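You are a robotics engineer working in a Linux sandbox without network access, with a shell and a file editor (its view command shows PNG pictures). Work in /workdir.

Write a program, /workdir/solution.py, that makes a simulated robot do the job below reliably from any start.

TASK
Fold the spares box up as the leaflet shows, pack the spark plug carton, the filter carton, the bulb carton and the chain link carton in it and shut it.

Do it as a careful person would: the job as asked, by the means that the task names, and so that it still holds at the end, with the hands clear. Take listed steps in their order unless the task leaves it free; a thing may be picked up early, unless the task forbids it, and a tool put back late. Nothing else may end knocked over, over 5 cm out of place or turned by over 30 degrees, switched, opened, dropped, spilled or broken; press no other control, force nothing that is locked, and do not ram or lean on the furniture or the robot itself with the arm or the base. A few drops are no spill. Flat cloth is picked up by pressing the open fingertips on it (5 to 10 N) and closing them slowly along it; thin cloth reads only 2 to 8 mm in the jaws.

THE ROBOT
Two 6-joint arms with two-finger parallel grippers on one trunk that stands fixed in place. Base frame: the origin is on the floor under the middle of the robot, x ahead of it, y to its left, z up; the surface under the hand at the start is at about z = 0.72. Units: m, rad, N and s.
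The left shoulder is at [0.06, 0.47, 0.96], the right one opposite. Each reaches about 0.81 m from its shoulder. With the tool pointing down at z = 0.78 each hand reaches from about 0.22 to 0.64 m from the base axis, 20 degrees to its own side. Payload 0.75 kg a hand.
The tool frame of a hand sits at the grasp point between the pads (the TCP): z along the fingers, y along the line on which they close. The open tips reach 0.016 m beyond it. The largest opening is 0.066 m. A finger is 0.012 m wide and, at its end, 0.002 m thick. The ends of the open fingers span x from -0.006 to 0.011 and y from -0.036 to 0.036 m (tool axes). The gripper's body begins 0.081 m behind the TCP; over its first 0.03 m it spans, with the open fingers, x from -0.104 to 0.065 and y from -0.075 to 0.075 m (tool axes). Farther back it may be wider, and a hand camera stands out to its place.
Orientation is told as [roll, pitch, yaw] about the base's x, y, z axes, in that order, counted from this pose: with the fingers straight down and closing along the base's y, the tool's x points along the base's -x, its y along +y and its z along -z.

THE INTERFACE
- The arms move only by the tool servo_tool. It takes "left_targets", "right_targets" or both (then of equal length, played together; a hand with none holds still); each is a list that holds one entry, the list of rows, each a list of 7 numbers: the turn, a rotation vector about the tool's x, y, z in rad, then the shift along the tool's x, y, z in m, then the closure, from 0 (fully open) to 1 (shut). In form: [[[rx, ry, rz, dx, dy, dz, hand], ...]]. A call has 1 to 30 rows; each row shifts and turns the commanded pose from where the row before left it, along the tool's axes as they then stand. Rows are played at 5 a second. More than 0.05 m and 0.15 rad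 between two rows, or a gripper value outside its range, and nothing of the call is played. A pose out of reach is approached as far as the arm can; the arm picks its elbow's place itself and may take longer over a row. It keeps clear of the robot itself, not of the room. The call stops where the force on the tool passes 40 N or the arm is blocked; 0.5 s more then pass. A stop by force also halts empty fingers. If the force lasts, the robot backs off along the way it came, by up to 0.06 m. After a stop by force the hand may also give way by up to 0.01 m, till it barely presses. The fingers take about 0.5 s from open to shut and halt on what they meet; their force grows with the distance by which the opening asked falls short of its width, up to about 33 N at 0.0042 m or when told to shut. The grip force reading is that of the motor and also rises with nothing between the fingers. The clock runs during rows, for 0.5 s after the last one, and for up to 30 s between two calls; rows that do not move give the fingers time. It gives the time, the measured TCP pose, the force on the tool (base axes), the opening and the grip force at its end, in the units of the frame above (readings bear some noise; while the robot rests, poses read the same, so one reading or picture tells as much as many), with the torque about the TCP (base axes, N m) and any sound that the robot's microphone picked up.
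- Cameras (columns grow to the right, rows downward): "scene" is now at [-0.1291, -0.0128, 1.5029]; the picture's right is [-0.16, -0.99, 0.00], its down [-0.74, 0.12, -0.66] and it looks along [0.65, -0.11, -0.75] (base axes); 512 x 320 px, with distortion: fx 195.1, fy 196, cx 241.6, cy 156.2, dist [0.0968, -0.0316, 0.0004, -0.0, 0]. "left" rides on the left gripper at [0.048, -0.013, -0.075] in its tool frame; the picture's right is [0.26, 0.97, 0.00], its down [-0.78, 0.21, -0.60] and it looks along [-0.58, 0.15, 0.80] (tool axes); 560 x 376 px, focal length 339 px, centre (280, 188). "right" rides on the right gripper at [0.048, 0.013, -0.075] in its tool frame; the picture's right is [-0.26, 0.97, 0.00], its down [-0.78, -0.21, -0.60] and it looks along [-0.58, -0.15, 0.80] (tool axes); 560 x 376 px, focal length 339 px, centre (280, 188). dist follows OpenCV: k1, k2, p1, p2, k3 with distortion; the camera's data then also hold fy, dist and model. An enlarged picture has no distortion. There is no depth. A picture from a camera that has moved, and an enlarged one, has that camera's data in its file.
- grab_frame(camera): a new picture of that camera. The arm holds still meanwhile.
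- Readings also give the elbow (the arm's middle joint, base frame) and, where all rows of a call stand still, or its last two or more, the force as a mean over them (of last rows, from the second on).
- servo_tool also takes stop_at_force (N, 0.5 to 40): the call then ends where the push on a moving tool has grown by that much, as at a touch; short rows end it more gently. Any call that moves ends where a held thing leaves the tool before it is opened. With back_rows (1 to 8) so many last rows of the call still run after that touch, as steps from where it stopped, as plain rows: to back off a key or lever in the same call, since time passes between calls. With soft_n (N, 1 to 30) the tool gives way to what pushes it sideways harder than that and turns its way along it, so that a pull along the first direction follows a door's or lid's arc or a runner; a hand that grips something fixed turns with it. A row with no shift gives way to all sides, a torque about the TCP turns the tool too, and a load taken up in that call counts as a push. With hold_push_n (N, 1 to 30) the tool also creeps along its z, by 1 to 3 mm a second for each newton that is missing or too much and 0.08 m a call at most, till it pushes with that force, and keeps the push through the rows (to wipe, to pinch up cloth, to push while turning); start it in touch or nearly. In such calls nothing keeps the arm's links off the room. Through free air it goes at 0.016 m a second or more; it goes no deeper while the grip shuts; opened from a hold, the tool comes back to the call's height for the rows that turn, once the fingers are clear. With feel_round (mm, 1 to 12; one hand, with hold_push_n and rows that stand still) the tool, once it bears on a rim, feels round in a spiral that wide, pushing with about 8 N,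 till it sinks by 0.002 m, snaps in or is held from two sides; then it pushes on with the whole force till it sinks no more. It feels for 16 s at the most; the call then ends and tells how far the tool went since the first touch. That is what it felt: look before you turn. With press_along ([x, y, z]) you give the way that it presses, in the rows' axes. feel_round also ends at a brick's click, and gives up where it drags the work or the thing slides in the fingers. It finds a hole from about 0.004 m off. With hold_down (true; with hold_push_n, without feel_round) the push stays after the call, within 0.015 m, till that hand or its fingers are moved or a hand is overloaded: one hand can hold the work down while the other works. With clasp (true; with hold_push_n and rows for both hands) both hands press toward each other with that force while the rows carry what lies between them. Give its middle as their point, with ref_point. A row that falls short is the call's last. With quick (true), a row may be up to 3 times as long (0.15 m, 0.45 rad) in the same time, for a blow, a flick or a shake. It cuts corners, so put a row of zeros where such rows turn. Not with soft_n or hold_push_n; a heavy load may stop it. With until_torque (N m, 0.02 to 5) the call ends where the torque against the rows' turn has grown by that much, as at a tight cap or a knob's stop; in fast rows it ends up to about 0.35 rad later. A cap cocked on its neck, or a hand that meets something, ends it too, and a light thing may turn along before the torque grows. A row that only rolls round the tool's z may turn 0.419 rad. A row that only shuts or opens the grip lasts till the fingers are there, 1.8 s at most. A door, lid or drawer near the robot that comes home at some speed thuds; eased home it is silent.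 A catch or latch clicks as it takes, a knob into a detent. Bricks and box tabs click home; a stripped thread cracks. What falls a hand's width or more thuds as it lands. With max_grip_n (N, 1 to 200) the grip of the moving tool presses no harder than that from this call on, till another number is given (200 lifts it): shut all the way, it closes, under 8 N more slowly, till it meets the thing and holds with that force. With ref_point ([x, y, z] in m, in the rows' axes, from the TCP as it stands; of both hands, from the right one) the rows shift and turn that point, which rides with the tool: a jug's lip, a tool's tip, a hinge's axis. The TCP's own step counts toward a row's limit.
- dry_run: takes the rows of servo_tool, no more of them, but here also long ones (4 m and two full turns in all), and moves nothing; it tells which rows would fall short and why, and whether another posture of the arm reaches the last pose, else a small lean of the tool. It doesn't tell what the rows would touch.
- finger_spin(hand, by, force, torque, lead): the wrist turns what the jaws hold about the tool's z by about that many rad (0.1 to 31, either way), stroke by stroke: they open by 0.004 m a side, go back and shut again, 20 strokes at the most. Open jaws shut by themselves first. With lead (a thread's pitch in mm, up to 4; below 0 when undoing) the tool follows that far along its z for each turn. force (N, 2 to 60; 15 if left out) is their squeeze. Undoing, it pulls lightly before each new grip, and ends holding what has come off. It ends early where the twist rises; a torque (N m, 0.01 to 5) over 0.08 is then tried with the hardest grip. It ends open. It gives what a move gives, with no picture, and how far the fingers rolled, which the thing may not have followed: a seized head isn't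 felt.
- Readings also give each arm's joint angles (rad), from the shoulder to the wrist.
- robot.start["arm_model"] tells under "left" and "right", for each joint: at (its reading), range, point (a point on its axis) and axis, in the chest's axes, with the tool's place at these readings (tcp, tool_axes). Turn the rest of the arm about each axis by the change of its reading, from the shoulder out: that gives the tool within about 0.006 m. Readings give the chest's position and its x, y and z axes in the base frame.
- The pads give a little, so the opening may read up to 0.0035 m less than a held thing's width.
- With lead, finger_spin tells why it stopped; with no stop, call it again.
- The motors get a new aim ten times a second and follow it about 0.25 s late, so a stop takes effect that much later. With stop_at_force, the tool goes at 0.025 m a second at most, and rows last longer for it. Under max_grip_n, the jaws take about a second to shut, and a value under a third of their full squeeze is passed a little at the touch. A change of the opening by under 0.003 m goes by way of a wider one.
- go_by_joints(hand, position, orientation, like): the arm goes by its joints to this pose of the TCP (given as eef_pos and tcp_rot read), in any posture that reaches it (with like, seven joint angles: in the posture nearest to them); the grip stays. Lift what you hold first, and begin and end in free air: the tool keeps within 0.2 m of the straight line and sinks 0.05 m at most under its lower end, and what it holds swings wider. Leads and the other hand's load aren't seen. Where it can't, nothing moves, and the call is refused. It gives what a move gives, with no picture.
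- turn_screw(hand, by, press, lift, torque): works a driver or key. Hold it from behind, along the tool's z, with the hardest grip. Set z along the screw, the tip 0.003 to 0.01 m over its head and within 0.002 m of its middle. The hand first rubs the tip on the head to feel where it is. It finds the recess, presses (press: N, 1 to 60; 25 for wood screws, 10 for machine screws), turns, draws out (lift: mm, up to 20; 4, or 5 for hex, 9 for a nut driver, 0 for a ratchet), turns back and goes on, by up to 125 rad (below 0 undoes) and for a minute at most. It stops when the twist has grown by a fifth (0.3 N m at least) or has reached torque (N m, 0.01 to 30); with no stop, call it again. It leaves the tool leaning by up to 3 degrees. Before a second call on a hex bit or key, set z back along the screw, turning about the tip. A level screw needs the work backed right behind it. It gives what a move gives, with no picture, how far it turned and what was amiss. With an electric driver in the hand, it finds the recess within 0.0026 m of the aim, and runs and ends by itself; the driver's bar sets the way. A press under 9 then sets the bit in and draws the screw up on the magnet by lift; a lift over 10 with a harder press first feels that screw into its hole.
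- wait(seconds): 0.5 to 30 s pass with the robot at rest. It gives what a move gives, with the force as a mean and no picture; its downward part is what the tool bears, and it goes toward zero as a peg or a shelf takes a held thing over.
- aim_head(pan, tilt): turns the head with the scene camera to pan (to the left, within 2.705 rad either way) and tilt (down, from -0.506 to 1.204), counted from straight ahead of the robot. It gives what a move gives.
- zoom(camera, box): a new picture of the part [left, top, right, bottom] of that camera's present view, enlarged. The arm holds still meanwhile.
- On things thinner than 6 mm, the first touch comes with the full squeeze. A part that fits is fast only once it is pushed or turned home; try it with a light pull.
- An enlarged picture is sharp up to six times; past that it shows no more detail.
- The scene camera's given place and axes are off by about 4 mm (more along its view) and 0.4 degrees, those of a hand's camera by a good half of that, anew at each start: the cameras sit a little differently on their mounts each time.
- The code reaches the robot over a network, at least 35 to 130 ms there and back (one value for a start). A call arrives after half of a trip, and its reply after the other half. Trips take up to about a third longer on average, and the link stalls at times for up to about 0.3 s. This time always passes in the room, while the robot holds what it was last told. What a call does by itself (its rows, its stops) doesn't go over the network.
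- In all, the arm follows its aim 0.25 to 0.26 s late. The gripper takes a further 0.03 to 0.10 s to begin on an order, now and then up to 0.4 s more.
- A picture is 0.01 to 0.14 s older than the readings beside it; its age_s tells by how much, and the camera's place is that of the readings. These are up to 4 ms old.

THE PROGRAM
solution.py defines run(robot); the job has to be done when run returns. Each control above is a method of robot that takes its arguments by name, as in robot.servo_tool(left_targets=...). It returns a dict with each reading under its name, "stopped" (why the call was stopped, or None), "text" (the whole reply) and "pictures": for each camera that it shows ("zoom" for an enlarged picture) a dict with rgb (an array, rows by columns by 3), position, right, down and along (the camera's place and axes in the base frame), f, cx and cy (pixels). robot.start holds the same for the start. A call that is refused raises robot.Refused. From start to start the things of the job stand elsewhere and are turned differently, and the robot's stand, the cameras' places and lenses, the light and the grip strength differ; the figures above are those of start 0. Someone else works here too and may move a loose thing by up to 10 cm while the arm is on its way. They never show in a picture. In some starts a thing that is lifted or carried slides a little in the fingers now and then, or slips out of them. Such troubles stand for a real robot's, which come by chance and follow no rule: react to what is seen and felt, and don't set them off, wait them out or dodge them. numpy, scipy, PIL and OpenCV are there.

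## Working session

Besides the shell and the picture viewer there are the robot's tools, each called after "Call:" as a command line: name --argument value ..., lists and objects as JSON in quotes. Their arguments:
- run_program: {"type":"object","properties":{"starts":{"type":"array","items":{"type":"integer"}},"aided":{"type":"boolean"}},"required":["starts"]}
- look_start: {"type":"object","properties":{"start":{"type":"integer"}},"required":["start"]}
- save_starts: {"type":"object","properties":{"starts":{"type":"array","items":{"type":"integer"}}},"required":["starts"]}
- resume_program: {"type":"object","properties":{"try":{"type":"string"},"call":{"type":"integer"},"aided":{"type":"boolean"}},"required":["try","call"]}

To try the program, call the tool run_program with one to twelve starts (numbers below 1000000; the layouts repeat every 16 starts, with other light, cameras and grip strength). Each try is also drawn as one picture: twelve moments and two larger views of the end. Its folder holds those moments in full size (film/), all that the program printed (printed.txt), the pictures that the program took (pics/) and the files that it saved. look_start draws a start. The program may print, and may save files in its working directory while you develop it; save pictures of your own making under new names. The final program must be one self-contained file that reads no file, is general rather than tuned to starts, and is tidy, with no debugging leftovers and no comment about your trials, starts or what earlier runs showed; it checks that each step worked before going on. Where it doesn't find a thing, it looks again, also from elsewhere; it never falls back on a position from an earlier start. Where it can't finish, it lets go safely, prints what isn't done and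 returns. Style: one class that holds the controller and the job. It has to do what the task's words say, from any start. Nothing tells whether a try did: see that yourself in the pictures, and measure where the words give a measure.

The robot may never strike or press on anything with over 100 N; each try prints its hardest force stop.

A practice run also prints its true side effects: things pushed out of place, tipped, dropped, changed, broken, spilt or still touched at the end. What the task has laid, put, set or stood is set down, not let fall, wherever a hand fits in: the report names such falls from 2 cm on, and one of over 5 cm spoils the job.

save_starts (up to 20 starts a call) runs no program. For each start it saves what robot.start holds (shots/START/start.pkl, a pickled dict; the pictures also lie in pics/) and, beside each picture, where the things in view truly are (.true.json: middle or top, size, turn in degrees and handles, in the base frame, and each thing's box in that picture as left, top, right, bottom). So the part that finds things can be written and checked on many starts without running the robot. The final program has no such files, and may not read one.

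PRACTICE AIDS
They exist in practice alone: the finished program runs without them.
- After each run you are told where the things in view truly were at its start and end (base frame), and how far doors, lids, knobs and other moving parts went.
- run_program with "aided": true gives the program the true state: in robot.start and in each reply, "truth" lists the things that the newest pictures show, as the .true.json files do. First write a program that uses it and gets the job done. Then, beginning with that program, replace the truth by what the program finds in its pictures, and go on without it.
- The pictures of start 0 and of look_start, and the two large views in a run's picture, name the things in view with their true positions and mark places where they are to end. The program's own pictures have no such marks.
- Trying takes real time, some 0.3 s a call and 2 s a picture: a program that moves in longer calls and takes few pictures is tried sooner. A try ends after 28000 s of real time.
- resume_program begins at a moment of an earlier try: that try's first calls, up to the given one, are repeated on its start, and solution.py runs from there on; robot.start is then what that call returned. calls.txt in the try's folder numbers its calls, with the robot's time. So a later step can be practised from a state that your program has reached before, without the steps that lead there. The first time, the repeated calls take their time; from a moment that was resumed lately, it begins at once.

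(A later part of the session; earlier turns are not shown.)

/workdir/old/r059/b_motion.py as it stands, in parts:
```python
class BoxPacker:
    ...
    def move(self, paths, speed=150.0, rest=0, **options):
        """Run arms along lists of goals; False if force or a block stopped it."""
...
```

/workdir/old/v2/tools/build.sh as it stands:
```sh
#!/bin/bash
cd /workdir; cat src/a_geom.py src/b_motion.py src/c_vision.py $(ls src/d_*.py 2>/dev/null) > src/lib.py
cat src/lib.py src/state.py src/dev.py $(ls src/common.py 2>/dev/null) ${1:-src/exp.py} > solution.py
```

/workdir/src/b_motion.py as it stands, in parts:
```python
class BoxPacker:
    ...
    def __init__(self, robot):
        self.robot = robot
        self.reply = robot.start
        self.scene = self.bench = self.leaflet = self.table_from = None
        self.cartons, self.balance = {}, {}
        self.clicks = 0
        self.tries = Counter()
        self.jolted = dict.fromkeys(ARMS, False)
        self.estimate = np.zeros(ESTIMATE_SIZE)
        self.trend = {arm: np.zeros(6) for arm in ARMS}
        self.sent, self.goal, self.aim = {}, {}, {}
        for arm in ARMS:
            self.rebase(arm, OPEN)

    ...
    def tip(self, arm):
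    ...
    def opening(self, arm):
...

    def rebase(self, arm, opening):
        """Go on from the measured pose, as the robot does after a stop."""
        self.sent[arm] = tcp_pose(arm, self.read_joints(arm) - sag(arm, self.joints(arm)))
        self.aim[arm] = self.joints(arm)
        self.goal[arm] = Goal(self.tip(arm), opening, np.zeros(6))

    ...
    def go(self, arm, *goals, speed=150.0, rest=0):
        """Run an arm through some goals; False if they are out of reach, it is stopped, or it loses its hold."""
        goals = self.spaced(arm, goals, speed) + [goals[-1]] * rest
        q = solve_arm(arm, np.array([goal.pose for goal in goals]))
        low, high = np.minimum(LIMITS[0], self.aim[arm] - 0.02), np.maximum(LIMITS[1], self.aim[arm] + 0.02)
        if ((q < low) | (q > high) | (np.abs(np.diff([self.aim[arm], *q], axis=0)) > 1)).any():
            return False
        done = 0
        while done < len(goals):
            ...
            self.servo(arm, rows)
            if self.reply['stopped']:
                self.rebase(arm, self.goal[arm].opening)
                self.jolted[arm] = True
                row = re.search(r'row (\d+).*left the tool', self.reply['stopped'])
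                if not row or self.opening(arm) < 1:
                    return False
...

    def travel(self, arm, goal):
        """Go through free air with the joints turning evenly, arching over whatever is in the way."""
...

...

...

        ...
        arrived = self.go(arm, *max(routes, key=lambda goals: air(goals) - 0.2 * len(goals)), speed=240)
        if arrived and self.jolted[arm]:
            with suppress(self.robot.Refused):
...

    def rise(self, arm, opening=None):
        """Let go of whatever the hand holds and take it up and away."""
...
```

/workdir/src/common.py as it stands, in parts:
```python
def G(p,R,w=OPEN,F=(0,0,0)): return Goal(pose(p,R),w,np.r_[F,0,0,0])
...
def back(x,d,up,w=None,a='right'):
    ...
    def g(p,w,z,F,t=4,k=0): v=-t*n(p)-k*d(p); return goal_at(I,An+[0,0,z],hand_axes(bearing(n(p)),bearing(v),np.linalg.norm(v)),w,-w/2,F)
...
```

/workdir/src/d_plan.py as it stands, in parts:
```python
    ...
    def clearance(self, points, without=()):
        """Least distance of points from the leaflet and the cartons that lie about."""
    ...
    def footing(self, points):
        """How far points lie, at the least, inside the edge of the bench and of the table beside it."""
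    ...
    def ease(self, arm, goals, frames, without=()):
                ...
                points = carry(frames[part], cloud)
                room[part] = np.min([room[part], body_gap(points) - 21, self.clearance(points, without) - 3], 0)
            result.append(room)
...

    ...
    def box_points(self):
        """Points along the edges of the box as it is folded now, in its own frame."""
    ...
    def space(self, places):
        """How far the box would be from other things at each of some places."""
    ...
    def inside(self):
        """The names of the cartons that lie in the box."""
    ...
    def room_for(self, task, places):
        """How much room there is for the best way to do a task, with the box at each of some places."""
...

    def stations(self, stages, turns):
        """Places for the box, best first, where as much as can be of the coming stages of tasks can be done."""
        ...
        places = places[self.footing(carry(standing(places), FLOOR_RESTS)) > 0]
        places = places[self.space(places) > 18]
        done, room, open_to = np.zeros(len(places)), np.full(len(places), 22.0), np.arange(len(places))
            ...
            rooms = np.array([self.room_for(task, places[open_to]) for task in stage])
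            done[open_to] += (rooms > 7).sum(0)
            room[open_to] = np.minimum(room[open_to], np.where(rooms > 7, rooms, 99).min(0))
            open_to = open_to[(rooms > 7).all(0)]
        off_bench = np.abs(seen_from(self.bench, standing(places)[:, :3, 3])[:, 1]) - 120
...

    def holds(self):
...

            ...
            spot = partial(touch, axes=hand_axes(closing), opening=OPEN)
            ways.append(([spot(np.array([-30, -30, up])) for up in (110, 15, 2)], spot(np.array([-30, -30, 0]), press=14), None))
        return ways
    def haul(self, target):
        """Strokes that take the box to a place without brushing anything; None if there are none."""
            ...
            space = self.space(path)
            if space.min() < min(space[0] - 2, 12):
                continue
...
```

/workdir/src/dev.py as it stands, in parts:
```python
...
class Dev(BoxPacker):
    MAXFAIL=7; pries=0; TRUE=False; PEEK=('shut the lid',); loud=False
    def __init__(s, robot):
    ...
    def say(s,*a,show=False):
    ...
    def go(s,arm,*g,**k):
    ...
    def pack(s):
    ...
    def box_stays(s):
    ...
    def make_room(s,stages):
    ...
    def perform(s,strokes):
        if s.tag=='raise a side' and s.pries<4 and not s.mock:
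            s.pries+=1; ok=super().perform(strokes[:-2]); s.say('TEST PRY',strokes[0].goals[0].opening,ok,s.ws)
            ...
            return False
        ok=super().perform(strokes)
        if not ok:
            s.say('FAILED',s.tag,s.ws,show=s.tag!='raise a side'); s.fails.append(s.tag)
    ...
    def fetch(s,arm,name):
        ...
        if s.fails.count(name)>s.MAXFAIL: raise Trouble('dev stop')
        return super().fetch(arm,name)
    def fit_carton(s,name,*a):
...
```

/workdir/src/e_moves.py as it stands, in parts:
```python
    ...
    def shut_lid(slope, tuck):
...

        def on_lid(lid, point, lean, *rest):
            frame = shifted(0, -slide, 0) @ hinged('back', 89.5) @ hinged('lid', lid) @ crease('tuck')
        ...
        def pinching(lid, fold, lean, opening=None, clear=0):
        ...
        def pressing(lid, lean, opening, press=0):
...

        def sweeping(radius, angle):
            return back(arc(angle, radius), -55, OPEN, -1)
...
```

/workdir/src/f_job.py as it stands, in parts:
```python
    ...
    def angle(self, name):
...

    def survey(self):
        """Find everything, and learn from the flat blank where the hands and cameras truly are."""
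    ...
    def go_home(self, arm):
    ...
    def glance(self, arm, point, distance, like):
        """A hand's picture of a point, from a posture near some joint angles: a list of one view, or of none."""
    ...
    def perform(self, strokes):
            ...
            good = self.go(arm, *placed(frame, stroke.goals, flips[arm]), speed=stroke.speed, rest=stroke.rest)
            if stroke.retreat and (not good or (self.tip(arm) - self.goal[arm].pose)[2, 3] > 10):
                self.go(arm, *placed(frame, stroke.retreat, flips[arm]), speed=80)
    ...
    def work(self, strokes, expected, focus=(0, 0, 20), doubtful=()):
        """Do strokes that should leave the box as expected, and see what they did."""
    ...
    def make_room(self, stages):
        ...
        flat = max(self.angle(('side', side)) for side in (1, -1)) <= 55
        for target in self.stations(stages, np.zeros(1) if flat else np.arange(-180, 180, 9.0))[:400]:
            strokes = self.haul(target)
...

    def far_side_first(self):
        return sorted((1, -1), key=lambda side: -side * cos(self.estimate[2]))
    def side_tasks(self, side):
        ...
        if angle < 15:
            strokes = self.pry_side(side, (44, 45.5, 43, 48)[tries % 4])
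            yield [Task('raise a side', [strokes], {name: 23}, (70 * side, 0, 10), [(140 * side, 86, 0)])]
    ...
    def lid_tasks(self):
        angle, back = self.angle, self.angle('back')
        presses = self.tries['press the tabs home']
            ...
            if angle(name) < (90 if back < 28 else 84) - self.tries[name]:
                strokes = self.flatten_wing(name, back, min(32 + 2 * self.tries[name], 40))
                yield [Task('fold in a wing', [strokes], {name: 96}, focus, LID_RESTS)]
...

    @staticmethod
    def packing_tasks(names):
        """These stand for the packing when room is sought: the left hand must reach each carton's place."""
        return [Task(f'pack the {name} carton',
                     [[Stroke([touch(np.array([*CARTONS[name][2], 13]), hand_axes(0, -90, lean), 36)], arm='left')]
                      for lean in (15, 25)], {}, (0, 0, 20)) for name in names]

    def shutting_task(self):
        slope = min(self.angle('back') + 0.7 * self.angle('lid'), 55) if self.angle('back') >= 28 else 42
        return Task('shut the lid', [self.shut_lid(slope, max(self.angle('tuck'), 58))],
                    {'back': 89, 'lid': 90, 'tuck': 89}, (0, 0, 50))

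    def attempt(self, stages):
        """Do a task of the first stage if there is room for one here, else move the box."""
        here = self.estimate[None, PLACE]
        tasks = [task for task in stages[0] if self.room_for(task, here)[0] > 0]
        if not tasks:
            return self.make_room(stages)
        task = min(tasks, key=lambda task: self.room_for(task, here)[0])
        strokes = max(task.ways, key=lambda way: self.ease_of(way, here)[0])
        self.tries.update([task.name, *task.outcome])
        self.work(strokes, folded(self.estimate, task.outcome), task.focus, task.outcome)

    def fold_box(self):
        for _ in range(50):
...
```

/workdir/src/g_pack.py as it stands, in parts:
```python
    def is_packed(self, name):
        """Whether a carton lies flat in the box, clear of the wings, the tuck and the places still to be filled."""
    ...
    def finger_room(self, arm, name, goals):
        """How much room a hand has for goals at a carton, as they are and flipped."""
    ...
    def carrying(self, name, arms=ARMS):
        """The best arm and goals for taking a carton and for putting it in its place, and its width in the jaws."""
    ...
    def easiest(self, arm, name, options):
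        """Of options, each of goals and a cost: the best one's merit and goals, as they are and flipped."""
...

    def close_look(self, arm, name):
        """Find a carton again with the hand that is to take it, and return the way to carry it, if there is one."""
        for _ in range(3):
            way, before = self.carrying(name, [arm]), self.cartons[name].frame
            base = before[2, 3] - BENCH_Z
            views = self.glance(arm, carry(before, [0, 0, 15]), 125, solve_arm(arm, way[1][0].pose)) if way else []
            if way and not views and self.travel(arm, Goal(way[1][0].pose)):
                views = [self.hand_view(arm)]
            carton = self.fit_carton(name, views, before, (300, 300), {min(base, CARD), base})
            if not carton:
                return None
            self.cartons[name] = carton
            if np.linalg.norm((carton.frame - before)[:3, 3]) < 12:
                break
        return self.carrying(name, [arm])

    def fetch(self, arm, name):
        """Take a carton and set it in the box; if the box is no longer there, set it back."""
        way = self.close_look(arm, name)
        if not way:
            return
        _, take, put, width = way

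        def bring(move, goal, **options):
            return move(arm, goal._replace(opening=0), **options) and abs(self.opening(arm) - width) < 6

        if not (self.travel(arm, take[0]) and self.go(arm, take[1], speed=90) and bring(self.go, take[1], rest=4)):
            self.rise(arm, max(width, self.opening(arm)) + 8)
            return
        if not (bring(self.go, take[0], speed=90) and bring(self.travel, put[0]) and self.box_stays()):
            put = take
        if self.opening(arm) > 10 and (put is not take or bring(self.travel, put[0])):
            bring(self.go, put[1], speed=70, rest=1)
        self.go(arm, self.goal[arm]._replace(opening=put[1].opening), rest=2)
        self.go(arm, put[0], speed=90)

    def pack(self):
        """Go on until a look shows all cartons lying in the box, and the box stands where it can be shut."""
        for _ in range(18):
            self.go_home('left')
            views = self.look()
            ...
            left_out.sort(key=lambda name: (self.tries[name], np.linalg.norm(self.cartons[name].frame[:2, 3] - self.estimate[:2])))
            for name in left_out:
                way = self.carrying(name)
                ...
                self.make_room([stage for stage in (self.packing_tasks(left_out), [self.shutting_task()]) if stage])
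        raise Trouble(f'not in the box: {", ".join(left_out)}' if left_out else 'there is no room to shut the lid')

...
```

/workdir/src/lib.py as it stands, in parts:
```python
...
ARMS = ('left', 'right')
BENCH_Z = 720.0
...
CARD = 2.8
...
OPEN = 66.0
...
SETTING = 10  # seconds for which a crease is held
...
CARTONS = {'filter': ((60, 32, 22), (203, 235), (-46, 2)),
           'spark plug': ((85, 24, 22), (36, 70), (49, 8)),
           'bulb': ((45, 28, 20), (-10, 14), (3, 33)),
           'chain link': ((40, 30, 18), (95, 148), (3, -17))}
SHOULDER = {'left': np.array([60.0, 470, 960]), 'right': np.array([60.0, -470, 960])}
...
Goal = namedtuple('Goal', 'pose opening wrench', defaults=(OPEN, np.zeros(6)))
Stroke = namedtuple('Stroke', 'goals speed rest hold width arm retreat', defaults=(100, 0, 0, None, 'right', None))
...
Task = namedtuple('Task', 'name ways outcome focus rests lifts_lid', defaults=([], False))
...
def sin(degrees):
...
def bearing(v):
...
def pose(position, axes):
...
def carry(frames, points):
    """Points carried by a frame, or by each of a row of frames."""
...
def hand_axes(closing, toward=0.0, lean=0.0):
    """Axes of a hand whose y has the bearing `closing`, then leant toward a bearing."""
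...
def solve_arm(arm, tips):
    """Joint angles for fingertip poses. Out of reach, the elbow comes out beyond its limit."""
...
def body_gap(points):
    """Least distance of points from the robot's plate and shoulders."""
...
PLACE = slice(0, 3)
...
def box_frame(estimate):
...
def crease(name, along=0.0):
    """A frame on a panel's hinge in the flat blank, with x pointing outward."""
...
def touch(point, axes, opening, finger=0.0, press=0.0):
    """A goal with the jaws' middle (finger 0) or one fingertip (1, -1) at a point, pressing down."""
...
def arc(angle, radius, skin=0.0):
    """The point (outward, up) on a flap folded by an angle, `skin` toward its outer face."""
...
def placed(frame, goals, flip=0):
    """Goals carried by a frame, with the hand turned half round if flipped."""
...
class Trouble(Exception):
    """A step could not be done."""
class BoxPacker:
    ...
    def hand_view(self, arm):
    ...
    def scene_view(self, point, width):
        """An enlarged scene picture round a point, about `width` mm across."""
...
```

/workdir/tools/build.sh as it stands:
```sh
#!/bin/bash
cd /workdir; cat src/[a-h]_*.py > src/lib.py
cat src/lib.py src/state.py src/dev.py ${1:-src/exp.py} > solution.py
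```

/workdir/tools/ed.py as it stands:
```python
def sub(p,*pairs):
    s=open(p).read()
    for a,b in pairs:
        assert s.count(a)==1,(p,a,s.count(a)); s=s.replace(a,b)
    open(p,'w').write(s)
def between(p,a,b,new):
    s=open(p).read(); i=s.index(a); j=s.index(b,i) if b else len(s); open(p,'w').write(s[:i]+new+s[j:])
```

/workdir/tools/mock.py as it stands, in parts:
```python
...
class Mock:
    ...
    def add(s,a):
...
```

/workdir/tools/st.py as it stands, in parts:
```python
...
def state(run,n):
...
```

```bash
cd /workdir && cat > tmp/e.py <<'E'
import sys; sys.path.insert(0,'tools')
from ed import *
sub('src/b_motion.py',
("""            if self.reply['stopped']:
""","""            if self.reply['stopped'] or 'out of reach' in self.reply['text']:
"""),
("self.reply['stopped'])\n                if not row","self.reply['stopped'] or '')\n                if not row"),
("        if arrived and self.jolted[arm]:","        if arrived and (self.jolted[arm] or np.linalg.norm(self.lag(arm)) > 12):"),
("""    def rebase(self, arm, opening):""",'''    def lag(self, arm):
        """From where the fingertips should be to where they are."""
        return (self.tip(arm) - self.goal[arm].pose)[:3, 3]

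    def rebase(self, arm, opening):'''))
sub('src/d_plan.py',
("body_gap(points) - 21","body_gap(points) - 26"),
("def stations(self, stages, turns):","def stations(self, stages, turns, margin):"),
("self.space(places) > 18]","self.space(places) > 3 * margin - 3]"),
("(rooms > 7).sum(0)","(rooms > margin).sum(0)"),("np.where(rooms > 7,","np.where(rooms > margin,"),("(rooms > 7).all(0)","(rooms > margin).all(0)"),
("press=14), None","press=12), None"),
("min(space[0] - 2, 12)","min(space[0], space[-1], 14) - 2"))
sub('src/f_job.py',
("(self.tip(arm) - self.goal[arm].pose)[2, 3] > 10","self.lag(arm)[2] > 10"),
("(44, 45.5, 43, 48)[tries % 4]","(43, 44, 45.5)[tries % 3]"),
("min(32 + 2 * self.tries[name], 40)","min(31 + 2 * self.tries[name], 37)"),
("angle, back = self.angle, self.angle('back')","angle, back = self.angle, self.lid_slope()"),
("""    def survey(self):""",'''    def lid_slope(self):
        """The angle at which the lid's middle is seen from the foot of the back wall."""
        return bearing(arc(self.angle('back'), 48) + arc(self.angle('back') + self.angle('lid'), 110))

    def survey(self):'''),
("""        slope = min(self.angle('back') + 0.7 * self.angle('lid'), 55) if self.angle('back') >= 28 else 42
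        return Task('shut the lid', [self.shut_lid(slope, max(self.angle('tuck'), 58))],
                    {'back': 89, 'lid': 90, 'tuck': 89}, (0, 0, 50))
""","""        if self.angle('lid') > 38:
            raising = self.raise_by_wall(max(self.angle('back'), 45))
        else:
            raising = self.raise_by_lid(np.clip(self.lid_slope(), 36, 55))
        return Task('shut the lid', [self.shut_lid(raising, max(self.angle('tuck'), 58))],
                    {'back': 89, 'lid': 90, 'tuck': 89}, (0, 0, 50))
"""))
between('src/f_job.py',"        for target in self.stations(","    def far_side_first","""        for margin in (7, 0):
            for target in self.stations(stages, np.zeros(1) if flat else np.arange(-180, 180, 9.0), margin)[:400]:
                strokes = self.haul(target)
                if strokes:
                    return self.work(strokes, np.r_[target, self.estimate[3:]])
        raise Trouble(f'there is no room to {stages[0][0].name}')

""")
sub('src/f_job.py',("if self.room_for(task, here)[0] > 0]","if self.room_for(task, here)[0] > -2]"))
between('src/e_moves.py',"    @staticmethod\n    def shut_lid","        def on_lid",'''    @staticmethod
    def raise_by_lid(slope):
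        """Sweep the lid up, and end with one finger backing the back wall and the other bending the lid over."""
        at = partial(astride, crease('back'))
        path = [at(arc(angle, radius), -55, OPEN, -1) for angle, radius in
                ((slope - 4, 260), (slope - 7, 165), (slope, 165), (60, 160), (80, 150), (86, 125), (95, 92))]
        return [Stroke(path[:2]), Stroke(path[2:], 80), Stroke([at((-5, 35), -45, OPEN, 1)], 60, retreat=path[::-1]),
                Stroke([at(point, -45, OPEN, 1) for point in ((30, 60), (60, 150))], 150)]

    @staticmethod
    def raise_by_wall(slope):
        """Push the back wall up and back it. A lid that is creased already would bend and hook its wings on the ears."""
        at = partial(astride, crease('back'), lean=-55, opening=0)
        path = [at((130, 130)), at((110, 40)), *[at(arc(angle, 37, 3)) for angle in np.linspace(slope, 90, 3)]]
        return [Stroke(path[:2]), Stroke(path[2:] + [at((-5, 35))], 60, retreat=path[::-1]),
                Stroke([at((30, 60)), at((60, 150))], 150)]

    @staticmethod
    def shut_lid(raising, tuck):
        """The left hand stops the box while the right raises the lid; then it pinches the tuck in and presses."""
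        front = partial(astride, crease('front'))
        slide = 8  # raising the lid pushes the box so far forward

''')
s=open('src/e_moves.py').read(); s=s[:s.index("        def sweeping(radius")]+'''        near = [pinching(lid, tuck, 22, 54, 6) for lid in (38, 53)]
        left = partial(Stroke, speed=60, rest=1, arm='left')
        return [left([front(point, -45, 0) for point in ((25, 110), (25, 25), (5, 25))], speed=100), *raising[:-1],
                left([front((30, 30), -45, 0), front((30, 155), -30, 0)] + near),
                left([pinching(57, 76, 22, 46, 1), pinching(60, 96, 22, 40), pinching(62, 118, 22)], retreat=near[::-1]),
                left([pinching(71, 118, 27), pinching(79, 115, 34)], retreat=near[::-1]),
                left([pressing(80.5, 20, 37), pressing(82, 0, 44), pressing(89.5, 0, 44, 4)], speed=35, hold=SETTING,
                     retreat=[pressing(55, 15, 44)]),
                raising[-1], left([pressing(85, 0, 44), pressing(55, 15, 44)])]

'''; open('src/e_moves.py','w').write(s)
between('src/g_pack.py',"    def close_look","    def pack(self)",'''    def close_look(self, arm, name):
        """Find a carton again with the hand that is to take it; False if it is gone."""
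        for _ in range(3):
            way, before = self.carrying(name, [arm]), self.cartons[name].frame
            if not way:
                break
            base = before[2, 3] - BENCH_Z
            views = self.glance(arm, carry(before, [0, 0, 15]), 125, solve_arm(arm, way[1][0].pose))
            if not views and self.travel(arm, Goal(way[1][0].pose)):
                views = [self.hand_view(arm)]
            carton = self.fit_carton(name, views, before, (300, 300), {min(base, CARD), base})
            if not carton:
                return False
            self.cartons[name] = carton
            if np.linalg.norm((carton.frame - before)[:3, 3]) < 12:
                break
        return True

    def slide(self, name):
        """Press on a carton that the jaws cannot get at, and draw it to where there is more room."""
        carton, frame, options = self.cartons[name], box_frame(self.estimate), []
        top = carry(carton.frame, [0, 0, carton.size[2]])
        arm = min(ARMS, key=lambda arm: np.linalg.norm(top - SHOULDER[arm]))
        if name in self.inside():
            shift = (carry(frame, [*CARTONS[name][2], 0]) - top) * [1, 1, 0]
        else:
            shifts = np.array([(*arc(angle, reach), 0) for angle in range(0, 360, 20) for reach in (45, 90)])
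            paths = top + shifts[:, None] * [[0.5], [1]]
            room = np.min([self.footing(paths) - 15, self.clearance(paths, [name]), body_gap(paths) - 60,
                           cKDTree(carry(frame, self.box_points())).query(paths)[0].min(1)], 0)
            far = np.maximum(np.linalg.norm(top + shifts - SHOULDER[arm], axis=1), 620)
            shift = shifts[np.argmax(np.minimum(room, 65) - far / 2 - 100 * (self.footing(paths) < 40))]
        for toward, lean in product(range(0, 360, 15), (10, 25, 40, 46)):
            axes = hand_axes(toward + 90, toward, lean)
            options.append(([touch(top + share * shift + [0, 0, up + 5 * sin(lean)], axes, 12, 0, press) for share, up, press in
                             ((0, 70, 0), (0, 0, 0), (0, 0, 8), (1, 0, 8), (1, 70, 0))], lean / 10))
        flip, (merit, goals) = max(enumerate(self.easiest(arm, name, options)), key=lambda end: end[1][0])
        goals = placed(np.eye(4), goals, flip)
        if merit > -np.inf and self.travel(arm, goals[0]) and not self.go(arm, *goals[1:], speed=50):
            self.rise(arm)

    def fetch(self, arm, name):
        """Take a carton and set it in the box; if the box is gone or something is in the way, set it back."""
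        if not self.close_look(arm, name):
            return
        way = self.carrying(name, [arm])
        if not way:
            return self.slide(name)
        _, take, put, width = way

        def bring(move, goal, **options):
            return move(arm, goal._replace(opening=0), **options) and abs(self.opening(arm) - width) < 6

        if not (self.travel(arm, take[0]) and self.go(arm, take[1], speed=90) and bring(self.go, take[1], rest=4)):
            return self.rise(arm, max(width, self.opening(arm)) + 8)
        above = take[0]
        for spot in (put, take):
            if bring(self.go, above, speed=90) and bring(self.travel, spot[0]):
                above = spot[0]
                if (spot is take or self.box_stays()) and bring(self.go, spot[1], speed=70, rest=1) and self.lag(arm)[2] < 12:
                    break
        self.go(arm, self.goal[arm]._replace(opening=above.opening), rest=2)
        self.go(arm, above, speed=90)

''')
between('src/g_pack.py',"            for name in left_out:","        raise Trouble(f'not in",'''            here, tasks = self.estimate[None, PLACE], self.packing_tasks(left_out)
            way = self.carrying(left_out[0]) if left_out else None
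            if way:
                self.fetch(way[0], left_out[0])
            elif left_out and self.room_for(tasks[0], here)[0] > 7:
                self.slide(left_out[0])
            else:
                self.make_room([stage for stage in (tasks, [self.shutting_task()]) if stage])
            self.tries.update(left_out[:1])
''')
between('src/dev.py',"        if s.tag=='raise a side' and s.pries","        ok=super().perform(strokes)\n        if not ok","""        if s.tag=='shut the lid' and s.pries<1 and s.SPOIL(s.robot.start):
            s.pries+=1; k=strokes[:-4]; s.say('TEST SPOILED SHUT',show=True)
            super().perform(k+[strokes[-4]._replace(hold=10),strokes[-4]._replace(goals=strokes[-4].retreat),strokes[-2]]); return False
""")
sub('src/dev.py',("MAXFAIL=7;","SPOIL=staticmethod(lambda r:int(r['left_eef_pos'][0]*1e4)%2); slid=0; MAXFAIL=7;"),
("        return super().fetch(arm,name)","""        if not s.slid and not s.mock: s.slid=1; return s.slide(name)
        return super().fetch(arm,name)
    def slide(s,name):
        s.tag=name; a=s.robot.truth[name+' carton']; super().slide(name)
        if s.mock: return s.say('Error SLIDE',name)
        want=s.goal['left'].pose[:2,3]-s.cartons[name].frame[:2,3]; s.go_home('left'); s.scene_view(s.cartons[name].frame[:3,3],400); b=s.robot.truth[name+' carton']; s.say('SLIDE',name,want,1000*(np.array(b['centre'])-a['centre']),b['yaw']-a['yaw'],show=True)"""))
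E
python3 tmp/e.py && tools/build.sh && sed -n '/def pack(self)/,/def is_shut/p' src/g_pack.py && time sh tools/all.sh
```

```text
    def pack(self):
        """Go on until a look shows all cartons lying in the box, and the box stands where it can be shut."""
        for _ in range(18):
            self.go_home('left')
            views = self.look()
            self.go_home('right')
            self.find_cartons(views)
            left_out = [name for name in CARTONS if not self.is_packed(name)]
            if not left_out and self.room_for(self.shutting_task(), self.estimate[None, PLACE])[0] > 0:
                return
            left_out.sort(key=lambda name: (self.tries[name], np.linalg.norm(self.cartons[name].frame[:2, 3] - self.estimate[:2])))
            here, tasks = self.estimate[None, PLACE], self.packing_tasks(left_out)
            way = self.carrying(left_out[0]) if left_out else None
            if way:
                self.fetch(way[0], left_out[0])
            elif left_out and self.room_for(tasks[0], here)[0] > 7:
                self.slide(left_out[0])
            else:
                self.make_room([stage for stage in (tasks, [self.shutting_task()]) if stage])
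            self.tries.update(left_out[:1])
        raise Trouble(f'not in the box: {", ".join(left_out)}' if left_out else 'there is no room to shut the lid')

    def is_shut(self):
(344 -266 158) (434 -230 131) (380 -338 -31) (542 -176 122) (344 -86 176)	layout 0 t 929 cpu 48
(398 -302 108) (434 -284 225) (542 -284 108) (380 -212 189) (362 -68 180)	layout 1 t 938 cpu 46
(416 -302 114) (416 -248 24) (542 -302 114) (362 -68 186)	layout 2 t 964 cpu 52
(362 -230 115) (398 -284 106) (416 -248 223) (524 -284 106) (308 -86 187)	layout 3 t 983 cpu 51
(434 -194 132) (380 -338 -30) (542 -194 114) (362 -50 186)	layout 4 t 946 cpu 53
(434 -302 113) (380 -410 -31) (542 -266 122) (344 -86 221) (398 -68 185)	layout 5 t 1033 cpu 42
(524 -302 127) (416 -302 127) (434 -302 226) (506 -248 100) (326 -104 217) (308 -104 181)	layout 6 t 969 cpu 41
(344 -284 166) (416 -302 112) (416 -248 22) (542 -302 112) (344 -68 184)	layout 7 t 908 cpu 43
(416 -302 111) (344 -284 3) (560 -338 102) (344 -68 183)	layout 8 t 994 cpu 48
(434 -248 121) (362 -320 -14) (542 -212 121) (326 -104 184)	layout 9 t 955 cpu 49
(362 -194 153) (416 -230 117) (344 -266 -9) (524 -230 108) (344 -68 180)	layout 10 t 914 cpu 50
(434 -194 130) (380 -338 -32) (542 -176 121) (344 -68 184)	layout 11 t 989 cpu 59
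(362 -302 122) (398 -356 104) (398 -320 23) (560 -356 104) (344 -122 185)	layout 12 t 919 cpu 50
(416 -230 115) (344 -302 -20) (542 -212 115) (326 -104 187)	layout 13 t 906 cpu 40
(344 -266 157) (434 -230 130) (380 -356 -32) (542 -212 121) (344 -68 184)	layout 14 t 1023 cpu 46
(362 -212 144) (434 -212 126) (380 -338 -36) (542 -194 117) (344 -68 180)	layout 15 t 924 cpu 48
real	6m32.549s
user	11m36.733s
sys	0m56.700s
```

```bash
cd /workdir && cat > tmp/e.py <<'E'
import sys; sys.path.insert(0,'tools')
from ed import *
between('src/g_pack.py',"        def bring(move","    def pack(self)",'''        def bring(move, goal, **options):
            return move(arm, goal._replace(opening=0), **options) and self.opening(arm) > 10

        if not (self.travel(arm, take[0]) and self.go(arm, take[1], speed=90) and bring(self.go, take[1], rest=4)
                and abs(self.opening(arm) - width) < 6):
            return self.rise(arm, max(width, self.opening(arm)) + 8)
        above = take[0]
        self.fallen.add(name)
        for spot in (put, take):
            if bring(self.go, above, speed=90) and bring(self.travel, spot[0]):
                above = spot[0]
                if (spot is take or self.box_stays()) and bring(self.go, spot[1], speed=70, rest=1) and self.lag(arm)[2] < 12:
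                    self.fallen.remove(name)
                    break
        self.go(arm, self.goal[arm]._replace(opening=above.opening), rest=2)
        self.go(arm, above, speed=90)

''')
sub('src/g_pack.py',("if not self.is_packed(name)]","if not self.is_packed(name) or name in self.fallen and self.carrying(name)]"))
sub('src/b_motion.py',("        self.clicks = 0\n","        self.fallen = set()\n        self.clicks = 0\n"))
E
python3 tmp/e.py && tools/build.sh && python3 tools/mock.py 3 && cat > tmp/c46b.py <<'E'
import sys; sys.path.insert(0,'tools')
from st import *
x,tr=state('061_start46',426)
x.travel=lambda a,g:True
def go(a,*G,**k):
    print(a,[g.pose[:3,3].round() for g in G],G[0].pose[:3,2].round(2),x.finger_room(a,N,G)); return True
x.go=go
for N in CARTONS: t=time.time(); x.slide(N); print(N,time.time()-t)
E
python3 tmp/c46b.py; mkdir -p old/r062; cp src/*.py old/r062
```

```text
[ 362 -230 115 ] [ 398 -284 106 ] [ 416 -248 223 ] [ 524 -284 106 ] [308 -86 187 ]
layout 3 t 983 cpu 39
right [array([401., -36., 746.]), array([401., -36., 746.]), array([405., -37., 746.]), array([405., -37., 816.])] [ 0.1 -0.1 -1. ] [21.3 21.8]
filter 0.11357474327087402
right [array([310., -54., 746.]), array([310., -54., 746.]), array([311., -53., 746.]), array([311., -53., 816.])] [-0.2  0.  -1. ] [38.9 39.9]
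spark plug 0.11699342727661133
right [array([355., -74., 744.]), array([355., -74., 744.]), array([359., -73., 744.]), array([359., -73., 814.])] [-0.2  0.  -1. ] [34.4 35.6]
bulb 0.12104964256286621
left [array([714., 217., 742.]), array([714., 217., 742.]), array([624., 217., 742.]), array([624., 217., 812.])] [ 0.7 -0.  -0.7] [7.9 7.4]
chain link 0.07019877433776855
```

Call:
run_program --starts '[48,50,51,52,53,54,55,57,59,61,62,63]' --aided true

```text
start 48: the program ran to its end; ended at 1360 s after 453 calls; force stops 0; side effects: none; picture: runs/062_start48/film.png
truly, at the start (base frame, m): spares box middle [0.462, -0.184, 0.721], turned 158.0 degrees; spark plug carton middle [0.457, 0.036, 0.731], turned -154.0 degrees; spares box inside top [0.461, -0.186, 0.723], turned 158.0 degrees; filter carton middle [0.521, 0.143, 0.731], turned 33.0 degrees; bulb carton middle [0.68, 0.291, 0.73], turned -55.0 degrees; chain link carton middle [0.606, 0.201, 0.729], turned 35.0 degrees; spares box right side middle [0.359, -0.143, 0.721], turned to 0.0 degrees (shut 90.0, open 0.0); spares box right front ear middle [0.396, -0.053, 0.721], turned to -0.0 degrees (shut 90.0, open 0.0); spares box right back ear middle [0.324, -0.232, 0.721], turned to 0.0 degrees (shut 90.0, open 0.0); spares box front wall middle [0.498, -0.095, 0.721], turned to -0.0 degrees (shut 90.0, open 0.0); spares box wall top middle [0.508, -0.07, 0.721], turned to -0.0 degrees (shut 90.0, open 0.0); spares box back wall middle [0.426, -0.273, 0.721], turned to -0.0 degrees (shut 90.0, open 0.0); spares box inner wall middle [0.518, -0.045, 0.721], turned to -0.0 degrees (shut 90.0, open 0.0); spares box right lid wing middle [0.299, -0.323, 0.721], turned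 to 0.0 degrees (shut 90.0, open 0.0); spares box lid middle [0.393, -0.357, 0.721], turned to -0.0 degrees (shut 90.0, open 0.0); spares box left side middle [0.565, -0.225, 0.721], turned to 0.0 degrees (shut 90.0, open 0.0)
truly, at the end (base frame, m): spares box middle [0.341, -0.01, 0.721], turned -177.0 degrees; spark plug carton middle [0.291, -0.022, 0.734], turned 93.0 degrees; spares box inside top [0.341, -0.012, 0.723], turned -177.0 degrees; filter carton middle [0.385, -0.01, 0.734], turned -90.0 degrees; bulb carton middle [0.338, -0.048, 0.733], turned -87.0 degrees; chain link carton middle [0.335, 0.005, 0.732], turned 3.0 degrees; spares box wall top middle [0.338, 0.058, 0.77], turned to 83.5 degrees (shut 90.0, open 0.0); spares box front wall middle [0.338, 0.062, 0.746], turned to 89.4 degrees (shut 90.0, open 0.0); spares box inner wall middle [0.338, 0.055, 0.747], turned to 95.6 degrees (shut 90.0, open 0.0)
truly, parts that move: spares box right side turns from 90 (shut) to 0 (open) degrees: 0 at the start, 0 to 136.1 on the way, 88.9 at the end; spares box right front ear turns from 90 (shut) to 0 (open) degrees: -0 at the start, -1.1 to 147.6 on the way, 89.6 at the end; spares box right back ear turns from 90 (shut) to 0 (open) degrees: 0 at the start, -4 to 138.6 on the way, 86.1 at the end; spares box front wall turns from 90 (shut) to 0 (open) degrees: -0 at the start, -0 to 94.6 on the way, 89.4 at the end; spares box wall top turns from 90 (shut) to 0 (open) degrees: -0 at the start, -0 to 89.6 on the way, 83.5 at the end; spares box back wall turns from 90 (shut) to 0 (open) degrees: -0 at the start, -1.1 to 90.5 on the way, 50.5 at the end; spares box inner wall turns from 90 (shut) to 0 (open) degrees: -0 at the start, -0.1 to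 110 on the way, 95.6 at the end; spares box right lid wing turns from 90 (shut) to 0 (open) degrees: 0 at the start, 0 to 166.2 on the way, 94.4 at the end
35 t76 cal True [1.6 1.1 0.5] 0.34 0.70
267 t869 folded, clicks 2
278 t909 SLIDE spark plug [-7.8 44.3] [-11.  43.   0.] 1.0
363 t1117 TEST SPOILED SHUT
Not done: shutting the box (there is no room to shut the lid).

start 50: the program ran to its end; ended at 1196 s after 398 calls; force stops 0; side effects: none; picture: runs/062_start50/film.png
truly, at the start (base frame, m): spares box middle [0.372, -0.27, 0.721], turned 114.0 degrees; spark plug carton middle [0.615, 0.132, 0.731], turned -135.0 degrees; spares box inside top [0.371, -0.271, 0.723], turned 114.0 degrees; filter carton middle [0.5, 0.016, 0.731], turned 162.0 degrees; bulb carton middle [0.543, 0.187, 0.73], turned 108.0 degrees; chain link carton middle [0.42, 0.072, 0.729], turned 44.0 degrees; spares box right side middle [0.327, -0.169, 0.721], turned to 0.0 degrees (shut 90.0, open 0.0); spares box front wall middle [0.46, -0.232, 0.721], turned to -0.0 degrees (shut 90.0, open 0.0); spares box right front ear middle [0.416, -0.13, 0.721], turned to -0.0 degrees (shut 90.0, open 0.0); spares box back wall middle [0.284, -0.309, 0.721], turned to -0.0 degrees (shut 90.0, open 0.0); spares box right back ear middle [0.24, -0.208, 0.721], turned to 0.0 degrees (shut 90.0, open 0.0); spares box wall top middle [0.485, -0.221, 0.721], turned to -0.0 degrees (shut 90.0, open 0.0); spares box inner wall middle [0.509, -0.21, 0.721], turned to -0.0 degrees (shut 90.0, open 0.0); spares box left side middle [0.417, -0.372, 0.721], turned to 0.0 degrees (shut 90.0, open 0.0); spares box left front ear middle [0.506, -0.332, 0.721], turned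 to -0.0 degrees (shut 90.0, open 0.0); spares box left back ear middle [0.33, -0.41, 0.721], turned to 0.0 degrees (shut 90.0, open 0.0)
truly, at the end (base frame, m): spares box middle [0.354, -0.062, 0.721], turned 179.0 degrees; spark plug carton middle [0.303, -0.072, 0.734], turned 90.0 degrees
truly, parts that move: spares box right side turns from 90 (shut) to 0 (open) degrees: 0 at the start, 0 to 137.1 on the way, 89.3 at the end; spares box front wall turns from 90 (shut) to 0 (open) degrees: -0 at the start, -0.2 to 92 on the way, 89.6 at the end; spares box right front ear turns from 90 (shut) to 0 (open) degrees: -0 at the start, -1.6 to 144.7 on the way, 89.6 at the end; spares box back wall turns from 90 (shut) to 0 (open) degrees: -0 at the start, -3.9 to 90.5 on the way, 88.5 at the end; spares box right back ear turns from 90 (shut) to 0 (open) degrees: 0 at the start, -4 to 137.4 on the way, 89.6 at the end; spares box wall top turns from 90 (shut) to 0 (open) degrees: -0 at the start, -0 to 89.8 on the way, 76.5 at the end; spares box inner wall turns from 90 (shut) to 0 (open) degrees: -0 at the start, -0 to 110.6 on the way, 102.4 at the end; spares box left side turns from 90 (shut) to 0 (open) degrees: 0 at the start, 0 to 136.9 on the way, 89.3 at the end
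37 t75 cal True [-9.3 -0.2 -0.1] 0.37 0.51
253 t824 folded, clicks 2
264 t864 SLIDE chain link [84.6 30.8] [70. 23.  0.] 1.0
The box is folded, packed and shut.

start 51: the program ran to its end; ended at 1212 s after 404 calls; force stops 0; side effects: none; picture: runs/062_start51/film.png
truly, at the start (base frame, m): spares box middle [0.29, -0.214, 0.721], turned 115.0 degrees; spark plug carton middle [0.428, 0.021, 0.731], turned 77.0 degrees; spares box inside top [0.288, -0.215, 0.723], turned 115.0 degrees; filter carton middle [0.568, 0.171, 0.731], turned 24.0 degrees; bulb carton middle [0.472, 0.201, 0.73], turned -152.0 degrees; chain link carton middle [0.348, 0.043, 0.729], turned -70.0 degrees; spares box front wall middle [0.377, -0.174, 0.721], turned to -0.0 degrees (shut 90.0, open 0.0); spares box wall top middle [0.401, -0.162, 0.721], turned to -0.0 degrees (shut 90.0, open 0.0); spares box inner wall middle [0.426, -0.15, 0.721], turned to 0.0 degrees (shut 90.0, open 0.0); spares box left front ear middle [0.425, -0.273, 0.721], turned to -0.0 degrees (shut 90.0, open 0.0); spares box right front ear middle [0.331, -0.073, 0.721], turned to -0.0 degrees (shut 90.0, open 0.0); spares box left side middle [0.337, -0.315, 0.721], turned to 0.0 degrees (shut 90.0, open 0.0); spares box right side middle [0.243, -0.114, 0.721], turned to 0.0 degrees (shut 90.0, open 0.0); spares box back wall middle [0.203, -0.255, 0.721], turned to -0.0 degrees (shut 90.0, open 0.0); spares box left back ear middle [0.251, -0.355, 0.721], turned to 0.0 degrees (shut 90.0, open 0.0); box leaflet middle [0.676, 0.053, 0.853], turned -135.0 degrees
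truly, at the end (base frame, m): spares box middle [0.345, -0.076, 0.721], turned -175.0 degrees; spark plug carton middle [0.295, -0.093, 0.734], turned 95.0 degrees; filter carton middle [0.391, -0.068, 0.734], turned -85.0 degrees; chain link carton middle [0.341, -0.058, 0.732], turned -86.0 degrees
truly, parts that move: spares box front wall turns from 90 (shut) to 0 (open) degrees: -0 at the start, -0 to 93.2 on the way, 89.5 at the end; spares box wall top turns from 90 (shut) to 0 (open) degrees: -0 at the start, -0 to 94.4 on the way, 79.7 at the end; spares box inner wall turns from 90 (shut) to 0 (open) degrees: 0 at the start, 0 to 110.6 on the way, 99.3 at the end; spares box left front ear turns from 90 (shut) to 0 (open) degrees: -0 at the start, -1.2 to 145.8 on the way, 89.6 at the end; spares box right front ear turns from 90 (shut) to 0 (open) degrees: -0 at the start, -1.7 to 144.1 on the way, 89.6 at the end; spares box left side turns from 90 (shut) to 0 (open) degrees: 0 at the start, 0 to 135.5 on the way, 89.4 at the end; spares box right side turns from 90 (shut) to 0 (open) degrees: 0 at the start, 0 to 137.3 on the way, 89 at the end; spares box back wall turns from 90 (shut) to 0 (open) degrees: -0 at the start, -1.3 to 90.5 on the way, 87.2 at the end
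36 t79 cal True [-1.  -1.3  0.9] 0.28 0.37
258 t837 folded, clicks 2
268 t876 SLIDE chain link [22.5 39. ] [14. 25.  0.] -1.0
The box is folded, packed and shut.

start 52: the program ran to its end; ended at 1389 s after 470 calls; force stops 0; side effects: none; picture: runs/062_start52/film.png
truly, at the start (base frame, m): spares box middle [0.362, -0.111, 0.721], turned 105.0 degrees; spark plug carton middle [0.506, 0.091, 0.731], turned -42.0 degrees; spares box inside top [0.36, -0.111, 0.723], turned 105.0 degrees; filter carton middle [0.537, 0.165, 0.731], turned 7.0 degrees; bulb carton middle [0.634, 0.23, 0.73], turned 145.0 degrees; chain link carton middle [0.716, 0.31, 0.729], turned 42.0 degrees; spares box back wall middle [0.269, -0.135, 0.721], turned to -0.0 degrees (shut 90.0, open 0.0); spares box right side middle [0.334, -0.004, 0.721], turned to 0.0 degrees (shut 90.0, open 0.0); spares box front wall middle [0.455, -0.087, 0.721], turned to -0.0 degrees (shut 90.0, open 0.0); spares box right back ear middle [0.242, -0.028, 0.721], turned to 0.0 degrees (shut 90.0, open 0.0); spares box left side middle [0.39, -0.218, 0.721], turned to -0.0 degrees (shut 90.0, open 0.0); spares box wall top middle [0.481, -0.08, 0.721], turned to -0.0 degrees (shut 90.0, open 0.0); spares box right front ear middle [0.428, 0.021, 0.721], turned to -0.0 degrees (shut 90.0, open 0.0); spares box left back ear middle [0.298, -0.242, 0.721], turned to 0.0 degrees (shut 90.0, open 0.0); spares box inner wall middle [0.507, -0.073, 0.721], turned to -0.0 degrees (shut 90.0, open 0.0); spares box lid middle [0.182, -0.158, 0.721], turned to -0.0 degrees (shut 90.0, open 0.0)
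truly, at the end (base frame, m): spares box middle [0.357, -0.055, 0.721], turned -178.0 degrees; spark plug carton middle [0.308, -0.066, 0.734], turned -89.0 degrees; chain link carton middle [0.35, -0.04, 0.732], turned 2.0 degrees
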